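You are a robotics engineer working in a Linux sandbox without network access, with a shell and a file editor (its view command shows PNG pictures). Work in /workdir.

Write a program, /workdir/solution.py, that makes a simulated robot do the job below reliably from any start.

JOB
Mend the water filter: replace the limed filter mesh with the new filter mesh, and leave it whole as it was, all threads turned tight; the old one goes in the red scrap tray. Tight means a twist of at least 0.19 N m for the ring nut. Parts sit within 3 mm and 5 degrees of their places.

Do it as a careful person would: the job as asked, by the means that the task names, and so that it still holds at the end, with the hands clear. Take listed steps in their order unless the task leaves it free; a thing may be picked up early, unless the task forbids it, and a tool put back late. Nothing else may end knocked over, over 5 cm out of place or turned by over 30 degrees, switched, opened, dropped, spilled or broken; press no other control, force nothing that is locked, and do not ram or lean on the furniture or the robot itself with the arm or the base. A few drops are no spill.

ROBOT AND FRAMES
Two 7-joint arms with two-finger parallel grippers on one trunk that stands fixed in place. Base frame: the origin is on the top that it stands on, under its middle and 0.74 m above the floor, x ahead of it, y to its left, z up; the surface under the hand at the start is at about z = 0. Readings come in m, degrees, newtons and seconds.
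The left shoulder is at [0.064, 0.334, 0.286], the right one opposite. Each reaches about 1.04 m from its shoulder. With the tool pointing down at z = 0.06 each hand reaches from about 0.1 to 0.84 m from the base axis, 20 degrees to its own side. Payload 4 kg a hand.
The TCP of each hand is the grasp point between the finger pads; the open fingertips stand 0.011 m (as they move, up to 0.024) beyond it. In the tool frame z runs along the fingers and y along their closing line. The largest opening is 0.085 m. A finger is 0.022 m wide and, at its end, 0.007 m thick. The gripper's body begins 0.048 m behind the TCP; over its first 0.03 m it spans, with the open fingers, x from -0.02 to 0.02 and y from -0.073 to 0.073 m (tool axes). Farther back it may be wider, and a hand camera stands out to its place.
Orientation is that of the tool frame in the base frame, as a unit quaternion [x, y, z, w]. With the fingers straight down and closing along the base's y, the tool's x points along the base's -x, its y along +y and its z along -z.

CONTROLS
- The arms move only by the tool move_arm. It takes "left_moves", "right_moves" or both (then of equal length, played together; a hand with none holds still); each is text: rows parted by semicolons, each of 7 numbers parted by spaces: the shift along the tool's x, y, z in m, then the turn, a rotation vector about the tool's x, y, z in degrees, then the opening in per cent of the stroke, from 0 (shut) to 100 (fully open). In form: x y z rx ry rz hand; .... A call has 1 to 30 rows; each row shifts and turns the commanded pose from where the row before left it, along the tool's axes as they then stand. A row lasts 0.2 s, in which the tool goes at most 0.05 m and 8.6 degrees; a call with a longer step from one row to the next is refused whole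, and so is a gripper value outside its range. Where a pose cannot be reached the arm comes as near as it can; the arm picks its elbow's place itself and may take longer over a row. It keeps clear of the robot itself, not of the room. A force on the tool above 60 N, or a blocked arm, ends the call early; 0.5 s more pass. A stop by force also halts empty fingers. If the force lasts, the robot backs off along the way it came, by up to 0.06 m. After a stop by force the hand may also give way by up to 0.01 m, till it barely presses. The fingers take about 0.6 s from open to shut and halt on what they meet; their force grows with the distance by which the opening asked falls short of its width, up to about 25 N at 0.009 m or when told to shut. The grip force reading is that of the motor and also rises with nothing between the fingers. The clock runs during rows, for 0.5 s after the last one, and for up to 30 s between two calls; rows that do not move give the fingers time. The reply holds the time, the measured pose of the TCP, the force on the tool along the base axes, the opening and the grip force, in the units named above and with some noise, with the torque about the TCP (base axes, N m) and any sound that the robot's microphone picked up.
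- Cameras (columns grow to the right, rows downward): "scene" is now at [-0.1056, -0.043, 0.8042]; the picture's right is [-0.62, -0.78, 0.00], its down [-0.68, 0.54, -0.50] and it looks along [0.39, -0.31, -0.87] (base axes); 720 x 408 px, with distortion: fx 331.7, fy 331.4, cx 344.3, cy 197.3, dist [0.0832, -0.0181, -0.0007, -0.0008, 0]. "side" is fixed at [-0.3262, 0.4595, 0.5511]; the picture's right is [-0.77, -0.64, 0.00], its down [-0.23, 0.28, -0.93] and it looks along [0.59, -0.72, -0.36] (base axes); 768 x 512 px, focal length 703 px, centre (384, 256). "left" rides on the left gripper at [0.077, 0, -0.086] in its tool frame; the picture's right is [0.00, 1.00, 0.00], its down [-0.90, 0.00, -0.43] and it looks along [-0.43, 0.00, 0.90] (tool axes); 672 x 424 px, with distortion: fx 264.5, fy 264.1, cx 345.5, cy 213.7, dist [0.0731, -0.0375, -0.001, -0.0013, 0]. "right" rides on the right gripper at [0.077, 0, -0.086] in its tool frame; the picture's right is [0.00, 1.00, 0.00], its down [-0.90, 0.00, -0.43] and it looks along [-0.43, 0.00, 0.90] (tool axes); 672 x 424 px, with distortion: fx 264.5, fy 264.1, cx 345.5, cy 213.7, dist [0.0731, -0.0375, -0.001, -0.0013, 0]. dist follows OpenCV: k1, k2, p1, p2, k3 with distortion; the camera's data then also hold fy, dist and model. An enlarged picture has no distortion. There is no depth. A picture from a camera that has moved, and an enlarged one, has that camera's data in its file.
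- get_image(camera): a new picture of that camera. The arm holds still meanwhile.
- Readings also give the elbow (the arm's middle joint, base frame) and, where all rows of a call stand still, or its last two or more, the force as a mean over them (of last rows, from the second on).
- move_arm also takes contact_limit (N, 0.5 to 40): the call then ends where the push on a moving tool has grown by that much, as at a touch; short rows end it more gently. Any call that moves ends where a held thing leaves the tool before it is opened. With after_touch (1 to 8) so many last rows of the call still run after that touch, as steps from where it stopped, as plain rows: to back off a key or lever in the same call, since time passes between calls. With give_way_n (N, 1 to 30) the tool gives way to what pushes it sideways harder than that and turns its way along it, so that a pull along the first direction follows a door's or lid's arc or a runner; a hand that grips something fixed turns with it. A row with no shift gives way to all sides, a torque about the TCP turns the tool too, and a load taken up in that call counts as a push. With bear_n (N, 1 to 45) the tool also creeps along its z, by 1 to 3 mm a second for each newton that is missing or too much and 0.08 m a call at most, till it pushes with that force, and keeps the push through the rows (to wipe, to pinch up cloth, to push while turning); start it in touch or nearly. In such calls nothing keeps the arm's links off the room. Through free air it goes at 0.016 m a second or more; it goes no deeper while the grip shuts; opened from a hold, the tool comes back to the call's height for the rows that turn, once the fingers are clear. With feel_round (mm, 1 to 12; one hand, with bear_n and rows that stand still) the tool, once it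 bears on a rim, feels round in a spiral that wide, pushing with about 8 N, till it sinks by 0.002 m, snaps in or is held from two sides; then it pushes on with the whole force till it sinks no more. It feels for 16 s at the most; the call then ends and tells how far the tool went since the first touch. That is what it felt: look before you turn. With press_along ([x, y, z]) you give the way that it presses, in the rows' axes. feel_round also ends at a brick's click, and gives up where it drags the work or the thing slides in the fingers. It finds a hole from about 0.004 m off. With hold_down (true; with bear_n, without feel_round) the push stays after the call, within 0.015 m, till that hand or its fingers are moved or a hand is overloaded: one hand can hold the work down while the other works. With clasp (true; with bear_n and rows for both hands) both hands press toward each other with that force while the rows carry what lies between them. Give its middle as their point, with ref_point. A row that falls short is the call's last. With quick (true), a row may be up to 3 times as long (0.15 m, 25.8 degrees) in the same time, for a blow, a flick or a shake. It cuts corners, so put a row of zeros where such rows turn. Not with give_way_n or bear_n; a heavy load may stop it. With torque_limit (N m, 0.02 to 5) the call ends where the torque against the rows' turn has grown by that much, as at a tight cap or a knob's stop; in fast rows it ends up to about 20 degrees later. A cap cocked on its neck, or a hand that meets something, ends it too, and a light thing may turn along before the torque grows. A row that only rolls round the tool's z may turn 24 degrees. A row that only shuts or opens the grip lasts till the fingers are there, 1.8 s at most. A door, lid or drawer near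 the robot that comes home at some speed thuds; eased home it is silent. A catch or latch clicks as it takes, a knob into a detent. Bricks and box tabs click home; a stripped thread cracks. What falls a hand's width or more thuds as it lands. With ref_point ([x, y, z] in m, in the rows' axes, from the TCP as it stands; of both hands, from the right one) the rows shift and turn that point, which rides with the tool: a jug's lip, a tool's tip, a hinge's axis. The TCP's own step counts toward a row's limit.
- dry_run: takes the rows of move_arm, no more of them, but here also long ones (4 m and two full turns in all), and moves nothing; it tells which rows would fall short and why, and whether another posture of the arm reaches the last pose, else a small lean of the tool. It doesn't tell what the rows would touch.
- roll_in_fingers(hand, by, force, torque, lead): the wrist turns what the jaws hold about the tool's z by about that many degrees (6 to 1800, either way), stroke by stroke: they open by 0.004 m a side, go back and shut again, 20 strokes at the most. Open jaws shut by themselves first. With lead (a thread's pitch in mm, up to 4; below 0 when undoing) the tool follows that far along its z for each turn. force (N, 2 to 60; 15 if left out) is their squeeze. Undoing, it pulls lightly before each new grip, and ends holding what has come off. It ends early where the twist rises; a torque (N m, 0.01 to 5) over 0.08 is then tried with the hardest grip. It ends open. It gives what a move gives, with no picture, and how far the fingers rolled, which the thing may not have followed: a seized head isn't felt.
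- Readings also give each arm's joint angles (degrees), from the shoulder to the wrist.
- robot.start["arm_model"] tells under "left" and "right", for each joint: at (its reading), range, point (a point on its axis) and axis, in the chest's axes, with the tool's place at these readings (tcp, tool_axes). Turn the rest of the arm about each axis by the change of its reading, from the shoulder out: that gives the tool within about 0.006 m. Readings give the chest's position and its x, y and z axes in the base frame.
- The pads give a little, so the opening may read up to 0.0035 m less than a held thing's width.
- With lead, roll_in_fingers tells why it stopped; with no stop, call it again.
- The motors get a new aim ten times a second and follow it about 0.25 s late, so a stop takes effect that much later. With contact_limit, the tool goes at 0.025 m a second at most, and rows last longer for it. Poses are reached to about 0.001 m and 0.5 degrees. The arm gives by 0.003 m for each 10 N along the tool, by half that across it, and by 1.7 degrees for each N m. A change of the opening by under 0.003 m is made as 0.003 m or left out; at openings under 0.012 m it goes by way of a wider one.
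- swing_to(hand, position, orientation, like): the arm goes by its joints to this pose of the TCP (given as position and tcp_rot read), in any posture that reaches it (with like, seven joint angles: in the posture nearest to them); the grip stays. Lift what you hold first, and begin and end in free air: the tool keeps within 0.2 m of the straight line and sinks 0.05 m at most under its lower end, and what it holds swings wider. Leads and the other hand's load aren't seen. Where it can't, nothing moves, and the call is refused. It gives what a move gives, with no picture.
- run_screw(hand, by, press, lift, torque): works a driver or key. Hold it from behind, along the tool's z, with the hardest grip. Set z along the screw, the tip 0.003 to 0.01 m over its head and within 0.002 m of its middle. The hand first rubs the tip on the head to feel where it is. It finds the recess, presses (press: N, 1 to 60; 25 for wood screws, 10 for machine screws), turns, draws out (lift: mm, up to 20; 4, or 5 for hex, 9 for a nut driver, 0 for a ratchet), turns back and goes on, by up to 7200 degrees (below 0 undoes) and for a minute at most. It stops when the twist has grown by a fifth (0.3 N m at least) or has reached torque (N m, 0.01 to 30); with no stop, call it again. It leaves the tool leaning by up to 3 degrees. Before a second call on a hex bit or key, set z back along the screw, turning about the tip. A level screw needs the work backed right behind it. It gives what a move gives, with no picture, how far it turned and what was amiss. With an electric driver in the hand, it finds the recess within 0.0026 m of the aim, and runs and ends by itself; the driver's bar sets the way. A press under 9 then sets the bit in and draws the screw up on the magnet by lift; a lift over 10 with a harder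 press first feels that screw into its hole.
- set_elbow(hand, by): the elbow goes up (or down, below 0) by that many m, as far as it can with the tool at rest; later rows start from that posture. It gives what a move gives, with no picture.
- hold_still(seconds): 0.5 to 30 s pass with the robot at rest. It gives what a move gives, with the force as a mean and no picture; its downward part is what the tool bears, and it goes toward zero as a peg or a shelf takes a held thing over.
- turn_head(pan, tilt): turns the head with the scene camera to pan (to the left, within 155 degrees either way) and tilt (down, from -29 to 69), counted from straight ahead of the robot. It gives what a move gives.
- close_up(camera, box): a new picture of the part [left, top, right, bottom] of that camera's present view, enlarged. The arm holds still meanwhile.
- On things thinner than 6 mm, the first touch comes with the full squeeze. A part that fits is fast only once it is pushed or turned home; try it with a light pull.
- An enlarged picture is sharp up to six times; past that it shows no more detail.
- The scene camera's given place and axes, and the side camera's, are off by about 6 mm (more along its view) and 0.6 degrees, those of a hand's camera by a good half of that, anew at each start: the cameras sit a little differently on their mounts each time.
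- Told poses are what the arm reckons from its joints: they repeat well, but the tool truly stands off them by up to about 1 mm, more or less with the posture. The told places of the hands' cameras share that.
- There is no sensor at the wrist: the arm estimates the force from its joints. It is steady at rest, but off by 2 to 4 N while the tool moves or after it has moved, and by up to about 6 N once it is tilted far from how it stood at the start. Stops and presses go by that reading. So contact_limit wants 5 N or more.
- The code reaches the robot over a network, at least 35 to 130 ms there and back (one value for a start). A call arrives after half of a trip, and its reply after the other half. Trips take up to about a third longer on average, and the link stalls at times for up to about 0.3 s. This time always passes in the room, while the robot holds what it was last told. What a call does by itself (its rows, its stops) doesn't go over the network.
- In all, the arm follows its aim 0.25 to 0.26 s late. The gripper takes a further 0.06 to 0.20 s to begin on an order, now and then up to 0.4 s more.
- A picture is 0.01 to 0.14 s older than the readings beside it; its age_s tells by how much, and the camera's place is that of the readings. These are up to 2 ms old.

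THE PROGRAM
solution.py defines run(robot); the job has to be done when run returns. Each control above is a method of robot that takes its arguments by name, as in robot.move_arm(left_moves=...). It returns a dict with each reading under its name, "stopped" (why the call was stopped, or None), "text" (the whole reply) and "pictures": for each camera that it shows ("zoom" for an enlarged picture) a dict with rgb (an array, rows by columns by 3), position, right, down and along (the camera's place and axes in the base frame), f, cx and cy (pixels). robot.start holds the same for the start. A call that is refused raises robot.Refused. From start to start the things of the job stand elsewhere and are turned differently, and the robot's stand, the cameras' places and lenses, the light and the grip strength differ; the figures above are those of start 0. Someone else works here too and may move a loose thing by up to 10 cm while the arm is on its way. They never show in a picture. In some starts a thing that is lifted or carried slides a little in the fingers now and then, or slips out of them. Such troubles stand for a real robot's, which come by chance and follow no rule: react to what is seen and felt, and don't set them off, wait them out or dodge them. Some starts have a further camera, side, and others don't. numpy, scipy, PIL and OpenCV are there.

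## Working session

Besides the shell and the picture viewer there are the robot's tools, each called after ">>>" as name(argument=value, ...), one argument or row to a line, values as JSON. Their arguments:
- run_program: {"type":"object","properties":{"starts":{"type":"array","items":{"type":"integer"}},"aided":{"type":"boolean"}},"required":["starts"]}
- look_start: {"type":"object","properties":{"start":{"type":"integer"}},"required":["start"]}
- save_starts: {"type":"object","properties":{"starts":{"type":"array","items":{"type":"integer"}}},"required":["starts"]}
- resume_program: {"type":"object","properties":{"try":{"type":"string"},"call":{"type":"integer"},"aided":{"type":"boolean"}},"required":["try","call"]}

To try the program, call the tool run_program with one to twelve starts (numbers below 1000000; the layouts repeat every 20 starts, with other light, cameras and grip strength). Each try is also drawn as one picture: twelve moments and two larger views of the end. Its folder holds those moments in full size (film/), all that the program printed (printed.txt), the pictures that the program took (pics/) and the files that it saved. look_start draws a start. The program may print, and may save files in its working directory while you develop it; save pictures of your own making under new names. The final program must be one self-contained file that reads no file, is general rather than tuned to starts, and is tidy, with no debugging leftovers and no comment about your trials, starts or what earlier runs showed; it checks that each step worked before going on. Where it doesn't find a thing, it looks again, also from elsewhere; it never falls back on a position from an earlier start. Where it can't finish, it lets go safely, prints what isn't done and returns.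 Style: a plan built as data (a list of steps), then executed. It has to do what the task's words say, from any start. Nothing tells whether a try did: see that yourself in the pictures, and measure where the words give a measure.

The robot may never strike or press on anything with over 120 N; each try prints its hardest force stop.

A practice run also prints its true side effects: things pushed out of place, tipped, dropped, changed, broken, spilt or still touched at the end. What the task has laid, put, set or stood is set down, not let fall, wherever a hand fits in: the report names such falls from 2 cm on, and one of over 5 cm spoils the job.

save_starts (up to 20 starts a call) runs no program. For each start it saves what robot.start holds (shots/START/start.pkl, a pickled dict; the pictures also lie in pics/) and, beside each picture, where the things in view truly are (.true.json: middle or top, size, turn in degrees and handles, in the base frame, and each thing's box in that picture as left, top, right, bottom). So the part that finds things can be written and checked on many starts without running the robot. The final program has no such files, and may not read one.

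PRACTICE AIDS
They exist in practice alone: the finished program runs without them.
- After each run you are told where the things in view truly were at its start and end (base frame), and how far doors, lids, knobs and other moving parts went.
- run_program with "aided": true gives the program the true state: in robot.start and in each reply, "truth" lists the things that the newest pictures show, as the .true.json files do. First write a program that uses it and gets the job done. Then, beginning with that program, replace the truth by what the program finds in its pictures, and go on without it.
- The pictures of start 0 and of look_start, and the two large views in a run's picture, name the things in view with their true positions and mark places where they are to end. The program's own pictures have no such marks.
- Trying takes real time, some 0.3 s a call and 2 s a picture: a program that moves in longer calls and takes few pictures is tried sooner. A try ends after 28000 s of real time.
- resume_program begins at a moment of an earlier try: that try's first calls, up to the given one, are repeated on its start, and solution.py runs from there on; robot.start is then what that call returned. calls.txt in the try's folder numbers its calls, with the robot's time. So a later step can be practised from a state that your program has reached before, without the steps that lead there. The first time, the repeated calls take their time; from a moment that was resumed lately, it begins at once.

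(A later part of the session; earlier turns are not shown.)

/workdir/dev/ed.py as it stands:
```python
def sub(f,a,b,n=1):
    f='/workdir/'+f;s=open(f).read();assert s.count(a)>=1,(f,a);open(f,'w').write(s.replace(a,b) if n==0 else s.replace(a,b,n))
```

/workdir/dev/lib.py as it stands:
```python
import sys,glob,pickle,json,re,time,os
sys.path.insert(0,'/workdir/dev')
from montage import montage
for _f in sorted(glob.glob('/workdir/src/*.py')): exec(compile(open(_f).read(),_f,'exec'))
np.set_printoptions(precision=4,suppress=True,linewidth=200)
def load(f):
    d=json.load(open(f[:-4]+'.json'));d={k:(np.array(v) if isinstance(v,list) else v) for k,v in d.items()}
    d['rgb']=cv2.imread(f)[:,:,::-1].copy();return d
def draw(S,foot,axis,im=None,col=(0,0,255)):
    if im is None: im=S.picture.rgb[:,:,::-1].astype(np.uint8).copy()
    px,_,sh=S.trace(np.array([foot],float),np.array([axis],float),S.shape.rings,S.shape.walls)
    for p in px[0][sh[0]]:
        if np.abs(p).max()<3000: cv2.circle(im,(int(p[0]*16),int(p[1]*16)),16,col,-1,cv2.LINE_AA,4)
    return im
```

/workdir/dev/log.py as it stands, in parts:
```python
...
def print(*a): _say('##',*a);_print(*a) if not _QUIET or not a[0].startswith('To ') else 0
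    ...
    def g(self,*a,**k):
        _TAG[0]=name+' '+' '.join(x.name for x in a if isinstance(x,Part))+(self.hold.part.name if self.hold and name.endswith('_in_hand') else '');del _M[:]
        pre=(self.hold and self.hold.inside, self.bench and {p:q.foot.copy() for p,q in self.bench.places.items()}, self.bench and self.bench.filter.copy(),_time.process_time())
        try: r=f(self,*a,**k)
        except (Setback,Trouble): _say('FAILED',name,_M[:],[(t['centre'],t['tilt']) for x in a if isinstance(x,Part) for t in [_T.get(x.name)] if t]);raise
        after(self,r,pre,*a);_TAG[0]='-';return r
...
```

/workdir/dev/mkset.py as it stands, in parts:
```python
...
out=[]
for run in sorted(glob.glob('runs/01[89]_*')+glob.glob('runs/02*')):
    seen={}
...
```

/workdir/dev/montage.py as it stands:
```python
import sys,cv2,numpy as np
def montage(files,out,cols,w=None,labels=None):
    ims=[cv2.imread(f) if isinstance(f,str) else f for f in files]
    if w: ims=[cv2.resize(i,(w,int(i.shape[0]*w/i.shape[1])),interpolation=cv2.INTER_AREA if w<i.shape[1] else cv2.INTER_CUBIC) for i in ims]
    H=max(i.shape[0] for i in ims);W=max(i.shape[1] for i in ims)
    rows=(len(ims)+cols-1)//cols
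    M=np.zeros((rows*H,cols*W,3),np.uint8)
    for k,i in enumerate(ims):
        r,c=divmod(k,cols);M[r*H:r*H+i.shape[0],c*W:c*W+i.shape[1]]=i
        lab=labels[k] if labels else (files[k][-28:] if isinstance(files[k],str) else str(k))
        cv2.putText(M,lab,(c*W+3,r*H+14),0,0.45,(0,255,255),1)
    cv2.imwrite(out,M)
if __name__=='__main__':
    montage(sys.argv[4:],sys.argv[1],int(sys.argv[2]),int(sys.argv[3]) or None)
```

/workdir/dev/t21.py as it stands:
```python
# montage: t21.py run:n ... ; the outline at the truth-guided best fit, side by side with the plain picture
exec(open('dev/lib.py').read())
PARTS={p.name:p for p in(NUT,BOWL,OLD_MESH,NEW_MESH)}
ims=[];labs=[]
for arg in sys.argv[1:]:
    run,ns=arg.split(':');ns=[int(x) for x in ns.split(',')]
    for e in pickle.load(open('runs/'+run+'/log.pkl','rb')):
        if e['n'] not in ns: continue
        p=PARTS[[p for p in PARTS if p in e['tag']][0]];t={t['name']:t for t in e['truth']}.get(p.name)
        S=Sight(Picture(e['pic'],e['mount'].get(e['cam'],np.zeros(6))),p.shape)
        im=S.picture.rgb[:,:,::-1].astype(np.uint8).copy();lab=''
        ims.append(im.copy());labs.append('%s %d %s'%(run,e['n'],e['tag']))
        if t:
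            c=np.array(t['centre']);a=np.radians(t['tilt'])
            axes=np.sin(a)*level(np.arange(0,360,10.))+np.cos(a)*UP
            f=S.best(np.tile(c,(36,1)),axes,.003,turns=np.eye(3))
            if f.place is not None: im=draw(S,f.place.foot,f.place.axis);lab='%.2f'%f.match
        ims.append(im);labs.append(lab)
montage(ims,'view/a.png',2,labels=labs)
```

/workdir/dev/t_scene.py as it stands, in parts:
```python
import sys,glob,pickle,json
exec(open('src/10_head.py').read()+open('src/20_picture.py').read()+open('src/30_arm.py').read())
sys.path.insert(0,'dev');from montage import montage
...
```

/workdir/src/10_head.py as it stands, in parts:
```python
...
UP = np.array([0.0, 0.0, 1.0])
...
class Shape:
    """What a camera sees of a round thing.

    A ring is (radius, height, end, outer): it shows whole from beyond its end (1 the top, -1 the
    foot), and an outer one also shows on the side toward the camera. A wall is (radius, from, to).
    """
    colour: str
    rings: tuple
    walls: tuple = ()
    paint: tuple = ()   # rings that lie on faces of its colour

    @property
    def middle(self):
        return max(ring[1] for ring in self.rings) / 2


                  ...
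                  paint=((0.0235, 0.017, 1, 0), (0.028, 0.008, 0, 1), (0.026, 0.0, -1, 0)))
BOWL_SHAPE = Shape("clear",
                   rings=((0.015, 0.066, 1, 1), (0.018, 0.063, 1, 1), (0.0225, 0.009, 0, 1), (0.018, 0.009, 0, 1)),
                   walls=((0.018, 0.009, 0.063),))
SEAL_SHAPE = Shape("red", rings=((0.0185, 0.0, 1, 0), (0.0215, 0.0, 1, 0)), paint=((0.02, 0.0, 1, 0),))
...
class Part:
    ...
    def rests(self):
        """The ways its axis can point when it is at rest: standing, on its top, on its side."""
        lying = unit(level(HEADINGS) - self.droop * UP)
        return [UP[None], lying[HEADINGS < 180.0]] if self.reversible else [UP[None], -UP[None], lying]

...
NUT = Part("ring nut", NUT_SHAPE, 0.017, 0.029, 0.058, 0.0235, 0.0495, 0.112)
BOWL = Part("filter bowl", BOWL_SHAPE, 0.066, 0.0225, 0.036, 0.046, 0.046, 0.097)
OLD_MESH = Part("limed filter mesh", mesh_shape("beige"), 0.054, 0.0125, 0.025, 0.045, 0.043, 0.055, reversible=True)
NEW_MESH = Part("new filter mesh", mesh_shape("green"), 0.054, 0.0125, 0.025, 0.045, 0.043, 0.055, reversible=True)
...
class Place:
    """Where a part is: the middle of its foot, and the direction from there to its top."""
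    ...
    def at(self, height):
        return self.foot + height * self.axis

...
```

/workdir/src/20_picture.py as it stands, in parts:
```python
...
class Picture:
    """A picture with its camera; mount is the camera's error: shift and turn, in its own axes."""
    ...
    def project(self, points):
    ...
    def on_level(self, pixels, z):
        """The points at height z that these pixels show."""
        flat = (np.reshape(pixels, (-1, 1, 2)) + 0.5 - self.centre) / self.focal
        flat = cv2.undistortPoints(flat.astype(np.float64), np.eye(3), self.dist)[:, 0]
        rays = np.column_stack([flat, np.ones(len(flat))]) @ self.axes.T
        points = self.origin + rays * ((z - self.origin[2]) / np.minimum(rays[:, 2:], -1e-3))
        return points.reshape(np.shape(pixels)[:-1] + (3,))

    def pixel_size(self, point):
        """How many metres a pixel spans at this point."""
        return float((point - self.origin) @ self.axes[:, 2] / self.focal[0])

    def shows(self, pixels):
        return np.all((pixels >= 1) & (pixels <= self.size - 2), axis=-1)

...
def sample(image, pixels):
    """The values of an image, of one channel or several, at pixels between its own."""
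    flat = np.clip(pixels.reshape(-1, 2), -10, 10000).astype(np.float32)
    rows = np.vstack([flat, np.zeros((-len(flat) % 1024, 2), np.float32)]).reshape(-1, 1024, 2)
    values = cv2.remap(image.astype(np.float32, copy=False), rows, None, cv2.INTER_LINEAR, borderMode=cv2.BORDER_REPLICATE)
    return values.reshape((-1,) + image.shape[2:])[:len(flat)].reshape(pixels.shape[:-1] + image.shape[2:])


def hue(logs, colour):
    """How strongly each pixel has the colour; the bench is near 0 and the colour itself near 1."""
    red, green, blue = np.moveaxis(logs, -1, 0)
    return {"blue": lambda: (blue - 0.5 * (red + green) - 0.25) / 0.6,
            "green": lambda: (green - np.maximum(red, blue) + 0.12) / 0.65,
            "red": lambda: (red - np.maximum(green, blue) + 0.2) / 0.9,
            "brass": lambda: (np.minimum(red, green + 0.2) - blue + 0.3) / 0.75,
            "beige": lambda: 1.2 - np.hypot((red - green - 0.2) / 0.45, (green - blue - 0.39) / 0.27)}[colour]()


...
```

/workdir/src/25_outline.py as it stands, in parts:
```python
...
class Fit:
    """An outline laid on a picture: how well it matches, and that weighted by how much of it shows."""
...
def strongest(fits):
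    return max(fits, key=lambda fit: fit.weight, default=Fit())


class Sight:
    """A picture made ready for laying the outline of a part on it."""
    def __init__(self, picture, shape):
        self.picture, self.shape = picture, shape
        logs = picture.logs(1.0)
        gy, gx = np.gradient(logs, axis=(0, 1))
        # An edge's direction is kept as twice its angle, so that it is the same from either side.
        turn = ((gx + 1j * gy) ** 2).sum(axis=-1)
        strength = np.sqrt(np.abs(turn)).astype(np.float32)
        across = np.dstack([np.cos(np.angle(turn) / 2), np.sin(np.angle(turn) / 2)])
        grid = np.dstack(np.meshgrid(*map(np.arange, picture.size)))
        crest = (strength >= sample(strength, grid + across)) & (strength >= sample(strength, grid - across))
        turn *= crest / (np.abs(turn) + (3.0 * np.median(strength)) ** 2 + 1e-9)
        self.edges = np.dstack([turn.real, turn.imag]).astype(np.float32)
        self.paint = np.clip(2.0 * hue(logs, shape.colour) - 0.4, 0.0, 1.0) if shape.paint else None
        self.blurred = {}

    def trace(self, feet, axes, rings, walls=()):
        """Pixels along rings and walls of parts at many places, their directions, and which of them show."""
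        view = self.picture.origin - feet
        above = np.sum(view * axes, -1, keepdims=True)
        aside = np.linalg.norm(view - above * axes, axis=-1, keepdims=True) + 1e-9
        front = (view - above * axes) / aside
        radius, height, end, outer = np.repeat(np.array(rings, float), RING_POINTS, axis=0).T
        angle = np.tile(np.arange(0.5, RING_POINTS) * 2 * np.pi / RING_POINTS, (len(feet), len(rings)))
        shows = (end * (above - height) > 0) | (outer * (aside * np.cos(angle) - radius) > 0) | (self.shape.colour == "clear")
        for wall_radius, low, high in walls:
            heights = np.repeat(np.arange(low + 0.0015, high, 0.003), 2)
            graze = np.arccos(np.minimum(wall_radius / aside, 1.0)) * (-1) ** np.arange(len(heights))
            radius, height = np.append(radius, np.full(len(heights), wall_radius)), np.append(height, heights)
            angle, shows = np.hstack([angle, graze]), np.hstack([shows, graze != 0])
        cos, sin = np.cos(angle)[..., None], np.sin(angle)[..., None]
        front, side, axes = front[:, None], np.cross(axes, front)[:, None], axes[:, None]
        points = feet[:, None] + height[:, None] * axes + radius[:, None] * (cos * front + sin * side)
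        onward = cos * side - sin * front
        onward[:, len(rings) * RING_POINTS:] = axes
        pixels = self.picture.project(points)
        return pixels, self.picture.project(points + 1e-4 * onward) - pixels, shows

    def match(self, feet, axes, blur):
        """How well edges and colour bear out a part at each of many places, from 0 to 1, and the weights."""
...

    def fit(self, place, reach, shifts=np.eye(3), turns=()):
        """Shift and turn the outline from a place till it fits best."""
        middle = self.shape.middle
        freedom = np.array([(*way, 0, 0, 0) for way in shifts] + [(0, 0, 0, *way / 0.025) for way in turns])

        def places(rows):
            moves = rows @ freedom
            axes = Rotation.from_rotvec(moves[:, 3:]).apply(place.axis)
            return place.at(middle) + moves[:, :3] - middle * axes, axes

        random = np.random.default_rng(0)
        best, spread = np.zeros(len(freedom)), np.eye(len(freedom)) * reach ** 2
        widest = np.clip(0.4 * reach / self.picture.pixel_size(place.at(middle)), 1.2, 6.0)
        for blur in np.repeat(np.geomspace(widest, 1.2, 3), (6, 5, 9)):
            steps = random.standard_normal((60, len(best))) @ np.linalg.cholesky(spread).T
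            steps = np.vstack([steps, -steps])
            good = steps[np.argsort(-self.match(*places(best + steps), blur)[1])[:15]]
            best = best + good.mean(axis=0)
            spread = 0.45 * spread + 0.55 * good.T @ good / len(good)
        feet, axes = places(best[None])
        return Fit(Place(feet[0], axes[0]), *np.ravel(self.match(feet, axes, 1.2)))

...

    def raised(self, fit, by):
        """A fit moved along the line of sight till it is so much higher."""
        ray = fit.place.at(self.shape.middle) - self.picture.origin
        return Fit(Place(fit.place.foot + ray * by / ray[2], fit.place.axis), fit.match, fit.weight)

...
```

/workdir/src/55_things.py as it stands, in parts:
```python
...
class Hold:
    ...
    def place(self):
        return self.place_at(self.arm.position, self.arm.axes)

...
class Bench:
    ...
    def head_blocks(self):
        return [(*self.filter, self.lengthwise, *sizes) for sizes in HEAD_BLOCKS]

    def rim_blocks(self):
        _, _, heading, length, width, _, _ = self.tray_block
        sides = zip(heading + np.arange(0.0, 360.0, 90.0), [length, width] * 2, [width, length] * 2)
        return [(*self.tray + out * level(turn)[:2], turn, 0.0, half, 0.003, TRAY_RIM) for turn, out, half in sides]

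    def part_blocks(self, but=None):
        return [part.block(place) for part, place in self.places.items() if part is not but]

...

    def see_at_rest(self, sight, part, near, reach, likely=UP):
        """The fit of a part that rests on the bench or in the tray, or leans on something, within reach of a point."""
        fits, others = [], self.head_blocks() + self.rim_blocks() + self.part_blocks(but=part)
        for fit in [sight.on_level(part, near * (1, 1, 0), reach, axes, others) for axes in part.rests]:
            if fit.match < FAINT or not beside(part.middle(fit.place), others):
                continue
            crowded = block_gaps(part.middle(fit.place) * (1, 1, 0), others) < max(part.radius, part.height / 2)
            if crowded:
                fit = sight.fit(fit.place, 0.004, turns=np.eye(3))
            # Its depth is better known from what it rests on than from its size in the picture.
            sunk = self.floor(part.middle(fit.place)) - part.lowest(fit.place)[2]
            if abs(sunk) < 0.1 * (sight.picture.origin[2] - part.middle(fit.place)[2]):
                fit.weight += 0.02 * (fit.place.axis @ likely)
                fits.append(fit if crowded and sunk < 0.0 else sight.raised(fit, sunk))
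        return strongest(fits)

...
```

```bash
cd /workdir && sed -i "s/glob.glob('runs\/01\[89\]_\*')/glob.glob('runs\/019_*')/" dev/mkset.py && python3 dev/mkset.py && cat > /tmp/e.py <<'EOF'
exec(open('/workdir/dev/ed.py').read())
sub('src/10_head.py','''    paint: tuple = ()   # rings that lie on faces of its colour
''','''    paint: tuple = ()   # rings that lie on faces of its colour
    clear: bool = False
''')
sub('src/10_head.py','''BOWL_SHAPE = Shape("clear",
                   rings=((0.015, 0.066, 1, 1), (0.018, 0.063, 1, 1), (0.0225, 0.009, 0, 1), (0.018, 0.009, 0, 1)),
                   walls=((0.018, 0.009, 0.063),))''','''BOWL_SHAPE = Shape("", clear=True,
                   rings=((0.015, 0.066, 1, 1), (0.018, 0.063, 1, 1), (0.0225, 0.009, 0, 1), (0.018, 0.009, 0, 1)),
                   walls=((0.018, 0.009, 0.063),))
# Off the filter the bowl's skirt shows too, and the bowl has the colour of what it rests on.
LOOSE_BOWL_SHAPE = Shape("backdrop", clear=True,
                         rings=BOWL_SHAPE.rings[:3] + ((0.0225, 0.006, 0, 1), (0.0175, 0.0, -1, 1)),
                         walls=BOWL_SHAPE.walls,
                         paint=tuple((0.018, height, 0, 1) for height in (0.0, 0.022, 0.044, 0.063)))''')
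sub('src/25_outline.py','| (self.shape.colour == "clear")','| self.shape.clear')
sub('src/20_picture.py','''    red, green, blue = np.moveaxis(logs, -1, 0)
''','''    if colour == "backdrop":
        change = logs - np.median(logs, axis=(0, 1))
        shade = change.mean(axis=-1, keepdims=True)
        return 1.2 - np.hypot(np.linalg.norm(change - shade, axis=-1) / 0.25, shade[..., 0] / 0.9)
    red, green, blue = np.moveaxis(logs, -1, 0)
''')
sub('src/55_things.py','''    def see_at_rest(self, sight, part, near, reach, likely=UP):''','''    def see_at_rest(self, picture, part, near, reach, likely=UP):''')
sub('src/55_things.py','''        fits, others = [], self.head_blocks()''','''        sight = Sight(picture, LOOSE_BOWL_SHAPE if part is BOWL else part.shape)
        fits, others = [], self.head_blocks()''')
sub('src/55_things.py','(sight.picture.origin[2] - part','(picture.origin[2] - part')
s=open('/workdir/src/25_outline.py').read()
a=s.index('    def fit(self, place');b=s.index('    def raised(')
s=s[:a]+'''    def moved(self, feet, axes, steps, shifts, turns):
        """Places shifted along these ways and turned about their middles, by steps counted in metres."""
        middle = self.shape.middle
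        turned = Rotation.from_rotvec(steps[:, len(shifts):] @ np.reshape(turns, (-1, 3)) / 0.025).apply(axes)
        return feet + middle * (axes - turned) + steps[:, :len(shifts)] @ shifts, turned

    def fit(self, place, reach, shifts=np.eye(3), turns=()):
        """Shift and turn the outline from a place till it fits best."""
        random = np.random.default_rng(0)
        best = np.zeros(len(shifts) + len(turns))
        spread = np.eye(len(best)) * reach ** 2
        widest = np.clip(0.4 * reach / self.picture.pixel_size(place.at(self.shape.middle)), 1.2, 6.0)
        for blur in np.repeat(np.geomspace(widest, 1.2, 3), (6, 5, 9)):
            steps = random.standard_normal((60, len(best))) @ np.linalg.cholesky(spread).T
            steps = np.vstack([steps, -steps])
            _, weights = self.match(*self.moved(place.foot, place.axis, best + steps, shifts, turns), blur)
            good = steps[np.argsort(-weights)[:15]]
            best = best + good.mean(axis=0)
            spread = 0.45 * spread + 0.55 * good.T @ good / len(good)
        feet, axes = self.moved(place.foot, place.axis, best[None], shifts, turns)
        return Fit(Place(feet[0], axes[0]), *np.ravel(self.match(feet, axes, 1.2)))

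    def best(self, middles, axes, step, turns):
        """The best fit from the likeliest of many places, which lie a step apart."""
        pixels = self.picture.project(middles)
        worth = self.picture.shows(pixels) & ((middles - self.picture.origin) @ self.picture.axes[:, 2] > 0.04)
        if worth.any():
            cell = np.median([self.picture.pixel_size(middle) for middle in middles[worth][::50]])
            signs = np.linalg.norm(cv2.GaussianBlur(self.edges, (0, 0), 2), axis=-1) > 0.08 if self.shape.clear else self.paint > 0.5
            worth &= sample(ndimage.distance_transform_edt(~signs), pixels) * cell < 0.025
        if not worth.any():
            return Fit()
        feet, axes = middles[worth] - self.shape.middle * axes[worth], axes[worth]
        random, (wide, narrow) = np.random.default_rng(0), np.clip(np.array([0.4, 0.2]) * step / cell, 1.2, 6.0)
        scores = self.weights(feet, axes, wide)
        # The likeliest places are each tried a little way round, before the few best are fitted in full.
        for count, reach, blur in ((160, 0.4, wide), (60, 0.2, narrow)):
            kept = np.argsort(-scores)[:count]
            steps = random.normal(0.0, reach * step, (30 * len(kept), 3 + len(turns)))
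            feet, axes = self.moved(np.repeat(feet[kept], 30, axis=0), np.repeat(axes[kept], 30, axis=0), steps, np.eye(3), turns)
            scores = self.weights(feet, axes, blur)
            kept = scores.reshape(-1, 30).argmax(axis=1) + np.arange(0, len(scores), 30)
            feet, axes, scores = feet[kept], axes[kept], scores[kept]
        fits = []
        while len(fits) < 3 and scores.max() > -1.0:
            k = scores.argmax()
            fits.append(self.fit(Place(feet[k], axes[k]), 0.4 * step, turns=turns))
            scores[np.linalg.norm(feet - feet[k], axis=-1) < step] = -1.0
        return strongest(fits)

    def weights(self, feet, axes, blur):
        return np.concatenate([self.match(feet[k:k + 2000], axes[k:k + 2000], blur)[1] for k in range(0, len(feet), 2000)])

'''+s[b:]
open('/workdir/src/25_outline.py','w').write(s)
EOF
python3 /tmp/e.py; export OMP_NUM_THREADS=1 OPENBLAS_NUM_THREADS=1; time python3 dev/t22.py bowl; python3 dev/t22.py limed
```

```text
Counter({('filter bowl', None): 187, ('filter bowl', 90): 57, ('limed filter mesh', None): 36, ('new filter mesh', 90): 23, ('limed filter mesh', 90): 16, ('limed filter mesh', 0): 7, ('new filter mesh', 180): 6, ('ring nut', 0): 6, ('new filter mesh', 0): 3, ('filter bowl', 0): 2, ('ring nut', 135): 1})
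good [0.3, 0.33, 0.34, 0.34, 0.34, 0.35, 0.35, 0.36, 0.36, 0.36, 0.37, 0.39, 0.41, 0.41, 0.42, 0.43, 0.43, 0.44, 0.57, 0.62]
bad 39 [('019_start1', 275, 0.33, 29, 95, 95), ('019_start1', 290, 0.33, 11, 94, 95), ('019_start1', 293, 0.34, 13, 94, 95), ('019_start1', 351, 0.0, None, None, 95), ('019_start3', 69, 0.35, 36, 94, 95), ('019_start3', 72, 0.38, 28, 105, 95), ('019_start4', 71, 0.45, 30, 103, 103), ('019_start6', 239, 0.36, 39, 93, 95), ('020_start1', 74, 0.35, 23, 94, 95), ('020_start1', 77, 0.33, 25, 94, 95), ('020_start1', 80, 0.37, 32, 94, 95), ('020_start1', 176, 0.33, 16, 94, 95), ('020_start1', 185, 0.35, 33, 94, 95), ('020_start1', 188, 0.33, 28, 94, 95), ('020_start1', 191, 0.35, 25, 94, 95), ('020_start1', 488, 0.36, 33, 94, 95), ('020_start1', 493, 0.0, None, None, 95), ('020_start1', 502, 0.33, 27, 94, 95), ('020_start1', 505, 0.34, 37, 94, 95), ('020_start1', 517, 0.34, 27, 94, 95), ('020_start1', 541, 0.35, 27, 94, 95), ('020_start3', 78, 0.36, 29, 96, 95), ('020_start3', 81, 0.39, 38, 94, 95), ('020_start3', 183, 0.36, 34, 94, 95), ('020_start3', 190, 0.34, 18, 94, 95), ('020_start3', 193, 0.33, 34, 94, 95), ('020_start3', 196, 0.34, 33, 89, 95), ('020_start3', 199, 0.29, 32, 94, 95), ('020_start3', 205, 0.35, 28, 94, 95), ('020_start3', 209, 0.35, 36, 94, 95), ('020_start3', 214, 0.0, None, None, 95), ('020_start4', 73, 0.29, 30, 94, 95), ('020_start4', 76, 0.34, 22, 94, 95), ('020_start4', 79, 0.35, 33, 94, 95), ('020_start4', 82, 0.31, 32, 94, 95), ('020_start4', 88, 0.38, 22, 94, 95), ('020_start4', 91, 0.39, 21, 94, 95), ('020_start4', 110, 0.0, None, None, 95), ('020_start4', 119, 0.0, None, None, 95)]
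false [0.0, 0.0, 0.0, 0.0, 0.0, 0.0, 0.0, 0.0, 0.0, 0.0, 0.0, 0.0, 0.0, 0.0, 0.0, 0.0, 0.0, 0.0, 0.0, 0.0, 0.0, 0.0, 0.0, 0.0, 0.0, 0.0, 0.0, 0.0, 0.0, 0.0, 0.0, 0.0, 0.0, 0.0, 0.0, 0.0, 0.0, 0.0, 0.0, 0.0, 0.0, 0.0, 0.0, 0.0, 0.34, 0.4, 0.47] [('020_start1', 287), ('020_start3', 272)]
cpu 4.552478706113206
good [0.61, 0.61, 0.79, 0.8, 0.8, 0.81, 0.82, 0.84, 0.86]
bad 14 [('019_start10', 129, 0.0, None, None, 90), ('020_start21', 109, 0.0, None, None, 90), ('020_start21', 115, 0.0, None, None, 90), ('020_start21', 128, 0.0, None, None, 90), ('020_start21', 131, 0.0, None, None, 90), ('020_start21', 137, 0.0, None, None, 90), ('020_start21', 143, 0.0, None, None, 90), ('020_start21', 147, 0.0, None, None, 90), ('020_start21', 152, 0.0, None, None, 90), ('020_start21', 170, 0.0, None, None, 90), ('020_start21', 176, 0.0, None, None, 90), ('020_start21', 182, 0.0, None, None, 90), ('020_start21', 186, 0.0, None, None, 90), ('020_start21', 191, 0.0, None, None, 90)]
false [0.0, 0.0, 0.0, 0.0, 0.0, 0.0, 0.0, 0.0, 0.0, 0.0, 0.0, 0.0, 0.0, 0.0, 0.0, 0.0, 0.0, 0.0, 0.0, 0.0, 0.0, 0.0, 0.0, 0.0, 0.0, 0.0, 0.0, 0.0, 0.0, 0.0, 0.0, 0.0, 0.0, 0.0, 0.0, 0.0] []
cpu 2.2115442975254234
real	4m12.399s
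user	7m38.072s
sys	0m25.142s
```

```bash
cd /workdir && cat > dev/t23.py <<'EOF'
exec(open('dev/lib.py').read())
D=pickle.load(open('dev/set.pkl','rb'));ims=[]
for run,n in(('019_start1',275),('019_start4',71),('020_start3',183),('020_start4',88)):
    o=[o for o in D if o['run']==run and o['n']==n][0];P=Picture(o['pic'],o['mount']);S=Sight(P,LOOSE_BOWL_SHAPE);c=np.array(o['truth']['centre'])
    f=S.on_level(BOWL,c*(1,1,0),.04,BOWL.rests[2])
    e=np.linalg.norm(S.edges,axis=-1);cell=P.pixel_size(c)
    d=cv2.GaussianBlur(e,(0,0),.002/cell)
    ims+= [draw(S,f.place.foot,f.place.axis),cv2.cvtColor((e*255).astype(np.uint8),cv2.COLOR_GRAY2BGR),cv2.applyColorMap(np.clip(d*255/.16,0,255).astype(np.uint8),cv2.COLORMAP_TURBO)]
montage(ims,'view/a.png',3)
EOF
python3 dev/t23.py
```

```text
(no output)
```

View /workdir/view/a.png

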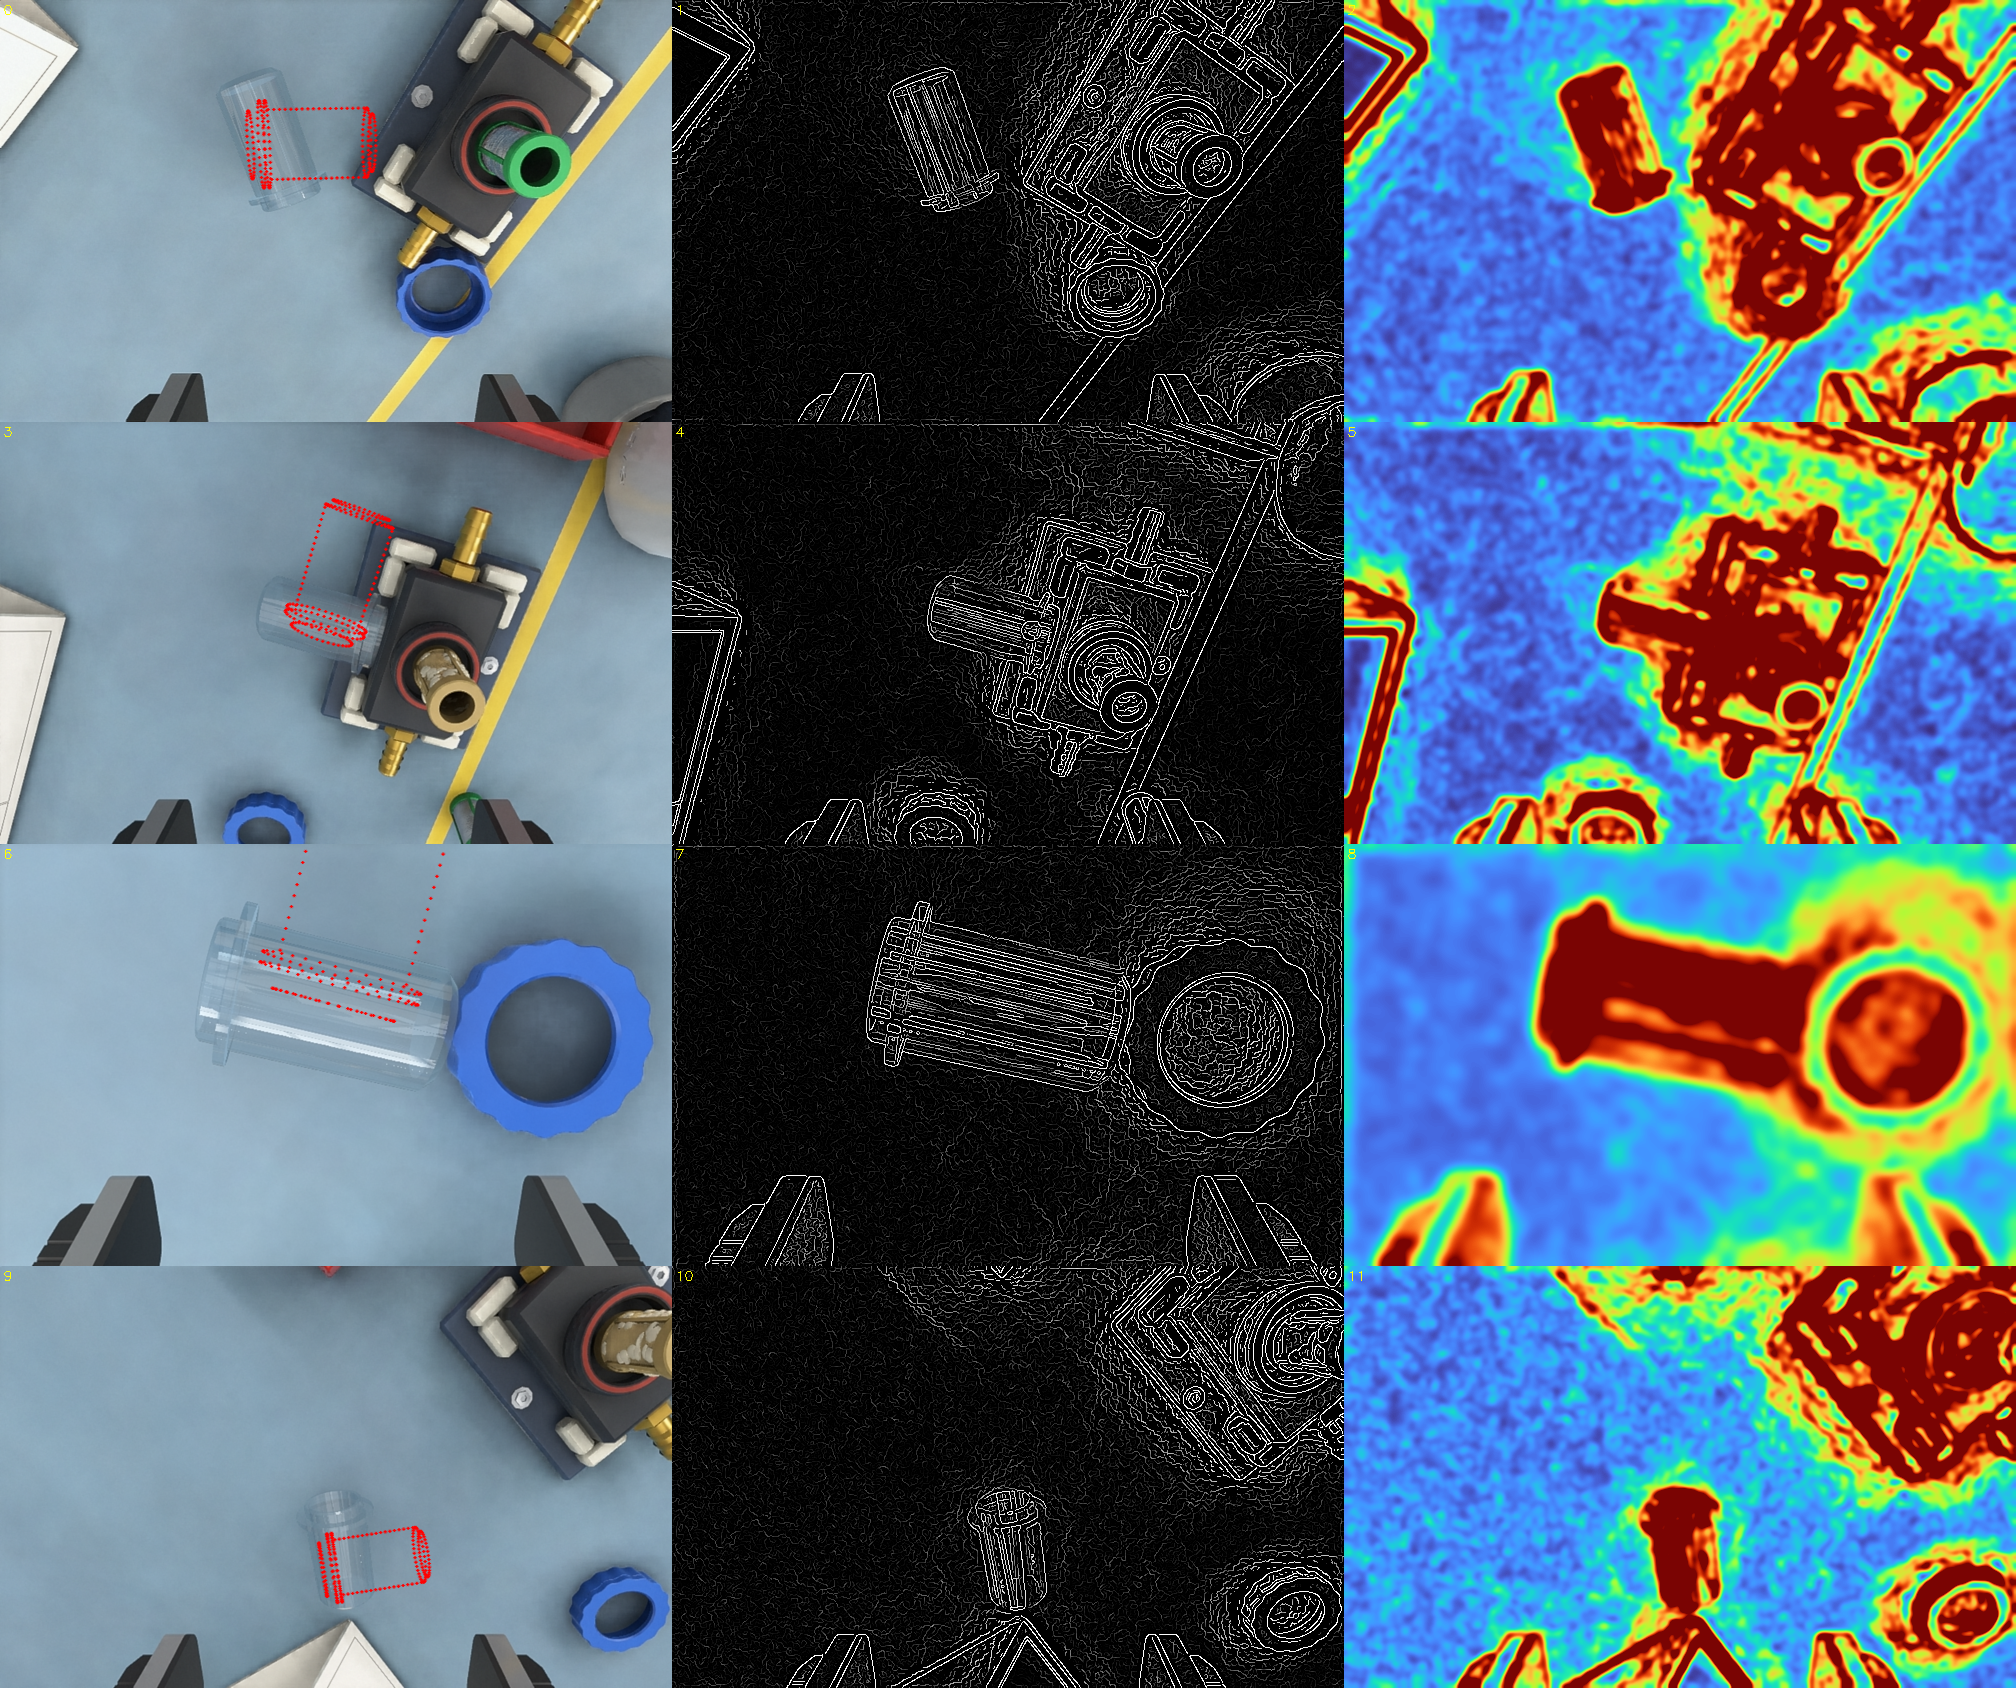

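```bash
cd /workdir && cat > /tmp/e.py <<'EOF'
exec(open('/workdir/dev/ed.py').read())
sub('src/10_head.py','''# Off the filter the bowl's skirt shows too, and the bowl has the colour of what it rests on.''','''# Off the filter the bowl shows its skirt and lengthwise streaks, and has the colour of what it rests on.''')
sub('src/10_head.py','''rings=BOWL_SHAPE.rings[:3] + ((0.0225, 0.006, 0, 1), (0.0175, 0.0, -1, 1)),
                         walls=BOWL_SHAPE.walls,
                         paint=tuple((0.018, height, 0, 1) for height in (0.0, 0.022, 0.044, 0.063)))''','''rings=BOWL_SHAPE.rings[:3] + ((0.0175, 0.0, -1, 1),),
                         walls=tuple((radius, 0.009, 0.063) for radius in (0.018, 0.012, 0.004)),
                         paint=tuple((0.016, height, 0, 1) for height in (0.002, 0.022, 0.044, 0.064)))''')
sub('src/25_outline.py','''        self.blurred = {}
''','''        if shape.paint and shape.clear:
            self.paint *= np.clip(cv2.GaussianBlur(np.abs(turn), (0, 0), 4.0) / 0.06 - 1.0, 0.0, 1.0)
        self.blurred = {}
''')
sub('src/25_outline.py','''if self.shape.clear else self.paint > 0.5''','''if self.paint is None else self.paint > 0.5''')
sub('src/55_things.py','''self.head_blocks() + self.rim_blocks() + self.part_blocks(but=part)''','''self.head_blocks() + self.part_blocks(but=part)''')
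sub('src/55_things.py','''(1, 1, 0), others) < max''','''(1, 1, 0), others + self.rim_blocks()) < max''')
sub('dev/t22.py','//45','//28',0)
EOF
python3 /tmp/e.py; export OMP_NUM_THREADS=1 OPENBLAS_NUM_THREADS=1; time python3 dev/t22.py bowl; python3 dev/t22.py limed
```

```text
good [0.37, 0.38, 0.39, 0.39, 0.39, 0.39, 0.4, 0.4, 0.41, 0.41, 0.41, 0.41, 0.41, 0.43, 0.43, 0.43, 0.44, 0.45, 0.45, 0.45, 0.45, 0.46, 0.47, 0.47, 0.48, 0.48, 0.51, 0.56]
bad 2 [('019_start1', 293, 0.0, None, None, 95), ('019_start3', 69, 0.32, 9, 85, 95)]
false [0.0, 0.0, 0.0, 0.0, 0.0, 0.0, 0.0, 0.0, 0.0, 0.0, 0.0, 0.0, 0.0, 0.0, 0.0, 0.0, 0.0, 0.0, 0.0, 0.0, 0.0, 0.0, 0.0, 0.0, 0.0, 0.0, 0.0, 0.0, 0.0, 0.0, 0.0, 0.0] []
cpu 5.0563672719677415
good [0.55, 0.55, 0.58, 0.58, 0.59, 0.6, 0.6, 0.61, 0.61, 0.79, 0.8, 0.8, 0.81, 0.82, 0.84, 0.86]
bad 7 [('019_start10', 129, 0.0, None, None, 90), ('020_start21', 109, 0.0, None, None, 90), ('020_start21', 128, 0.42, 7, 75, 90), ('020_start21', 131, 0.0, None, None, 90), ('020_start21', 137, 0.0, None, None, 90), ('020_start21', 170, 0.0, None, None, 90), ('020_start21', 176, 0.0, None, None, 90)]
false [0.0, 0.0, 0.0, 0.0, 0.0, 0.0, 0.0, 0.0, 0.0, 0.0, 0.0, 0.0, 0.0, 0.0, 0.0, 0.0, 0.0, 0.0, 0.0, 0.0, 0.0, 0.0, 0.0, 0.0, 0.0, 0.0, 0.0, 0.0, 0.0, 0.0, 0.0, 0.0, 0.0, 0.0, 0.0, 0.0] []
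cpu 2.5117206406440684
real	2m43.232s
user	4m57.614s
sys	0m16.582s
```

```bash
cd /workdir && cat > dev/t24.py <<'EOF'
exec(open('dev/lib.py').read())
PARTS={p.name:p for p in(NUT,BOWL,OLD_MESH,NEW_MESH)}
D=pickle.load(open('dev/set.pkl','rb'));ims=[];labs=[]
for a in sys.argv[1:]:
    run,n=a.split(':');n=int(n)
    o=[o for o in D if o['run']==run and o['n']==n][0];p=PARTS[o['part']];P=Picture(o['pic'],o['mount']);S=Sight(P,LOOSE_BOWL_SHAPE if p is BOWL else p.shape);c=np.array(o['truth']['centre'])
    f=S.on_level(p,c*(1,1,0),.04,p.rests[-1]);g=S.fit(f.place,.004,turns=np.eye(3))
    print(a,c,f.match,p.middle(f.place),g.match,p.middle(g.place),g.place.axis,P.origin)
    ims+= [draw(S,f.place.foot,f.place.axis),cv2.cvtColor((S.paint*255).astype(np.uint8),cv2.COLOR_GRAY2BGR)]
montage(ims,'view/a.png',2)
EOF
python3 dev/t24.py 020_start21:109 020_start21:131 019_start10:129
```

```text
020_start21:109 [ 0.291 -0.194  0.012] 0.4565177090198637 [ 0.2918 -0.193   0.0113] 0.3612289015655184 [ 0.2951 -0.1882 -0.0028] [0.7358 0.125  0.6656] [ 0.2834 -0.2668  0.2452]
020_start21:131 [ 0.291 -0.194  0.012] 0.48142014428965646 [ 0.292  -0.193   0.0114] 0.429133718449365 [ 0.2935 -0.1917  0.0102] [0.9241 0.2869 0.2525] [ 0.2829 -0.2664  0.246 ]Traceback (most recent call last):
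  File "/workdir/dev/t24.py", line 7, in <module>
    f=S.on_level(p,c*(1,1,0),.04,p.rests[-1]);g=S.fit(f.place,.004,turns=np.eye(3))
                                                ~~~~~^^^^^^^^^^^^^^^^^^^^^^^^^^^^^^
  File "/workdir/src/25_outline.py", line 95, in fit
    widest = np.clip(0.4 * reach / self.picture.pixel_size(place.at(self.shape.middle)), 1.2, 6.0)
                                                           ^^^^^^^^
AttributeError: 'NoneType' object has no attribute 'at'
```

```bash
cd /workdir && python3 dev/t21.py 019_start10:129 019_start1:293 019_start3:69
```

```text
(no output)
```

View /workdir/view/a.png

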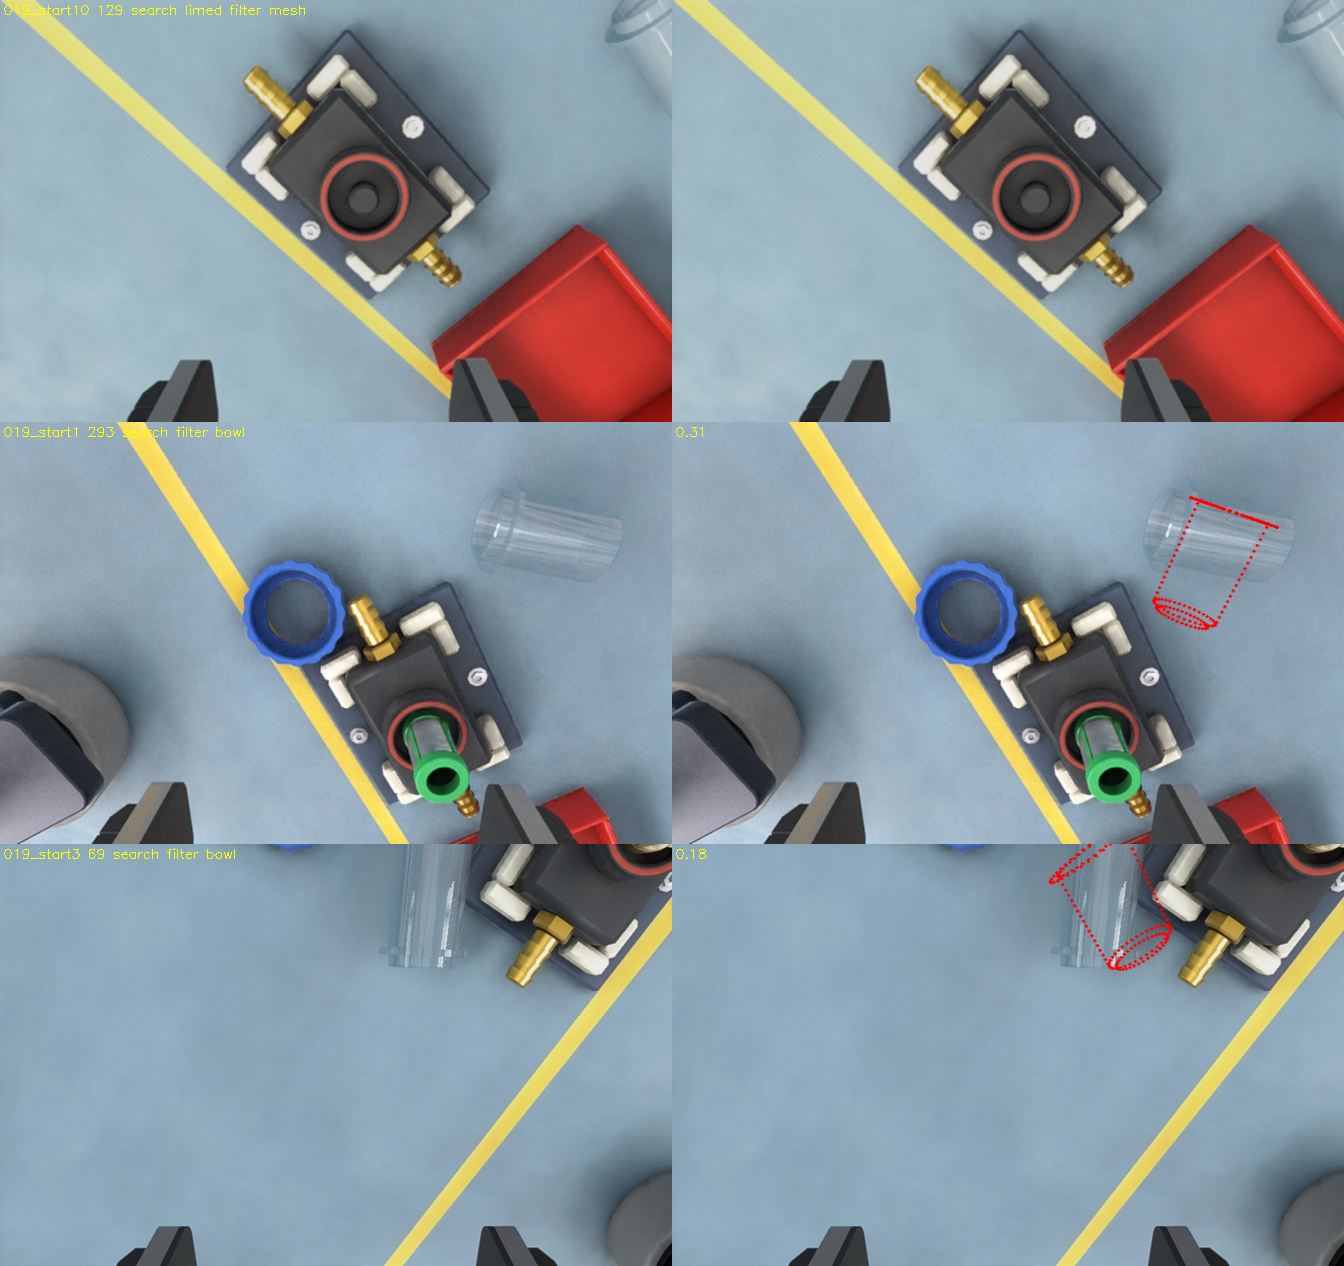

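```bash
cd /workdir && cat > /tmp/e.py <<'EOF'
exec(open('/workdir/dev/ed.py').read())
sub('src/55_things.py','''                fit = sight.fit(fit.place, 0.004, turns=np.eye(3))
''','''                leaning = sight.fit(fit.place, 0.004, turns=np.eye(3))
                fit = leaning if leaning.match > fit.match else fit
''')
EOF
python3 /tmp/e.py; echo "FAINT=0.05" > /tmp/v.py; export OMP_NUM_THREADS=1 OPENBLAS_NUM_THREADS=1; python3 dev/t24.py 019_start1:293;  python3 dev/t22.py bowl /tmp/v.py
```

```text
019_start1:293 [ 0.315 -0.04   0.02 ] 0.28230264825358714 [ 0.3193 -0.0347  0.0222] 0.27022986580228137 [ 0.319  -0.034   0.0281] [ 0.7195 -0.6353 -0.2805] [0.2378 0.0373 0.2955]
good [0.28, 0.37, 0.38, 0.39, 0.39, 0.39, 0.39, 0.4, 0.4, 0.41, 0.41, 0.41, 0.41, 0.41, 0.43, 0.43, 0.43, 0.44, 0.45, 0.45, 0.45, 0.45, 0.46, 0.47, 0.47, 0.48, 0.48, 0.51, 0.56]
bad 1 [('019_start3', 69, 0.41, 31, 11, 95)]
false [0.0, 0.0, 0.0, 0.0, 0.0, 0.0, 0.0, 0.0, 0.0, 0.0, 0.0, 0.0, 0.0, 0.0, 0.0, 0.0, 0.05, 0.08, 0.16, 0.16, 0.17, 0.17, 0.17, 0.17, 0.18, 0.19, 0.2, 0.22, 0.23, 0.28, 0.28, 0.31] []
cpu 4.900550081435483
```

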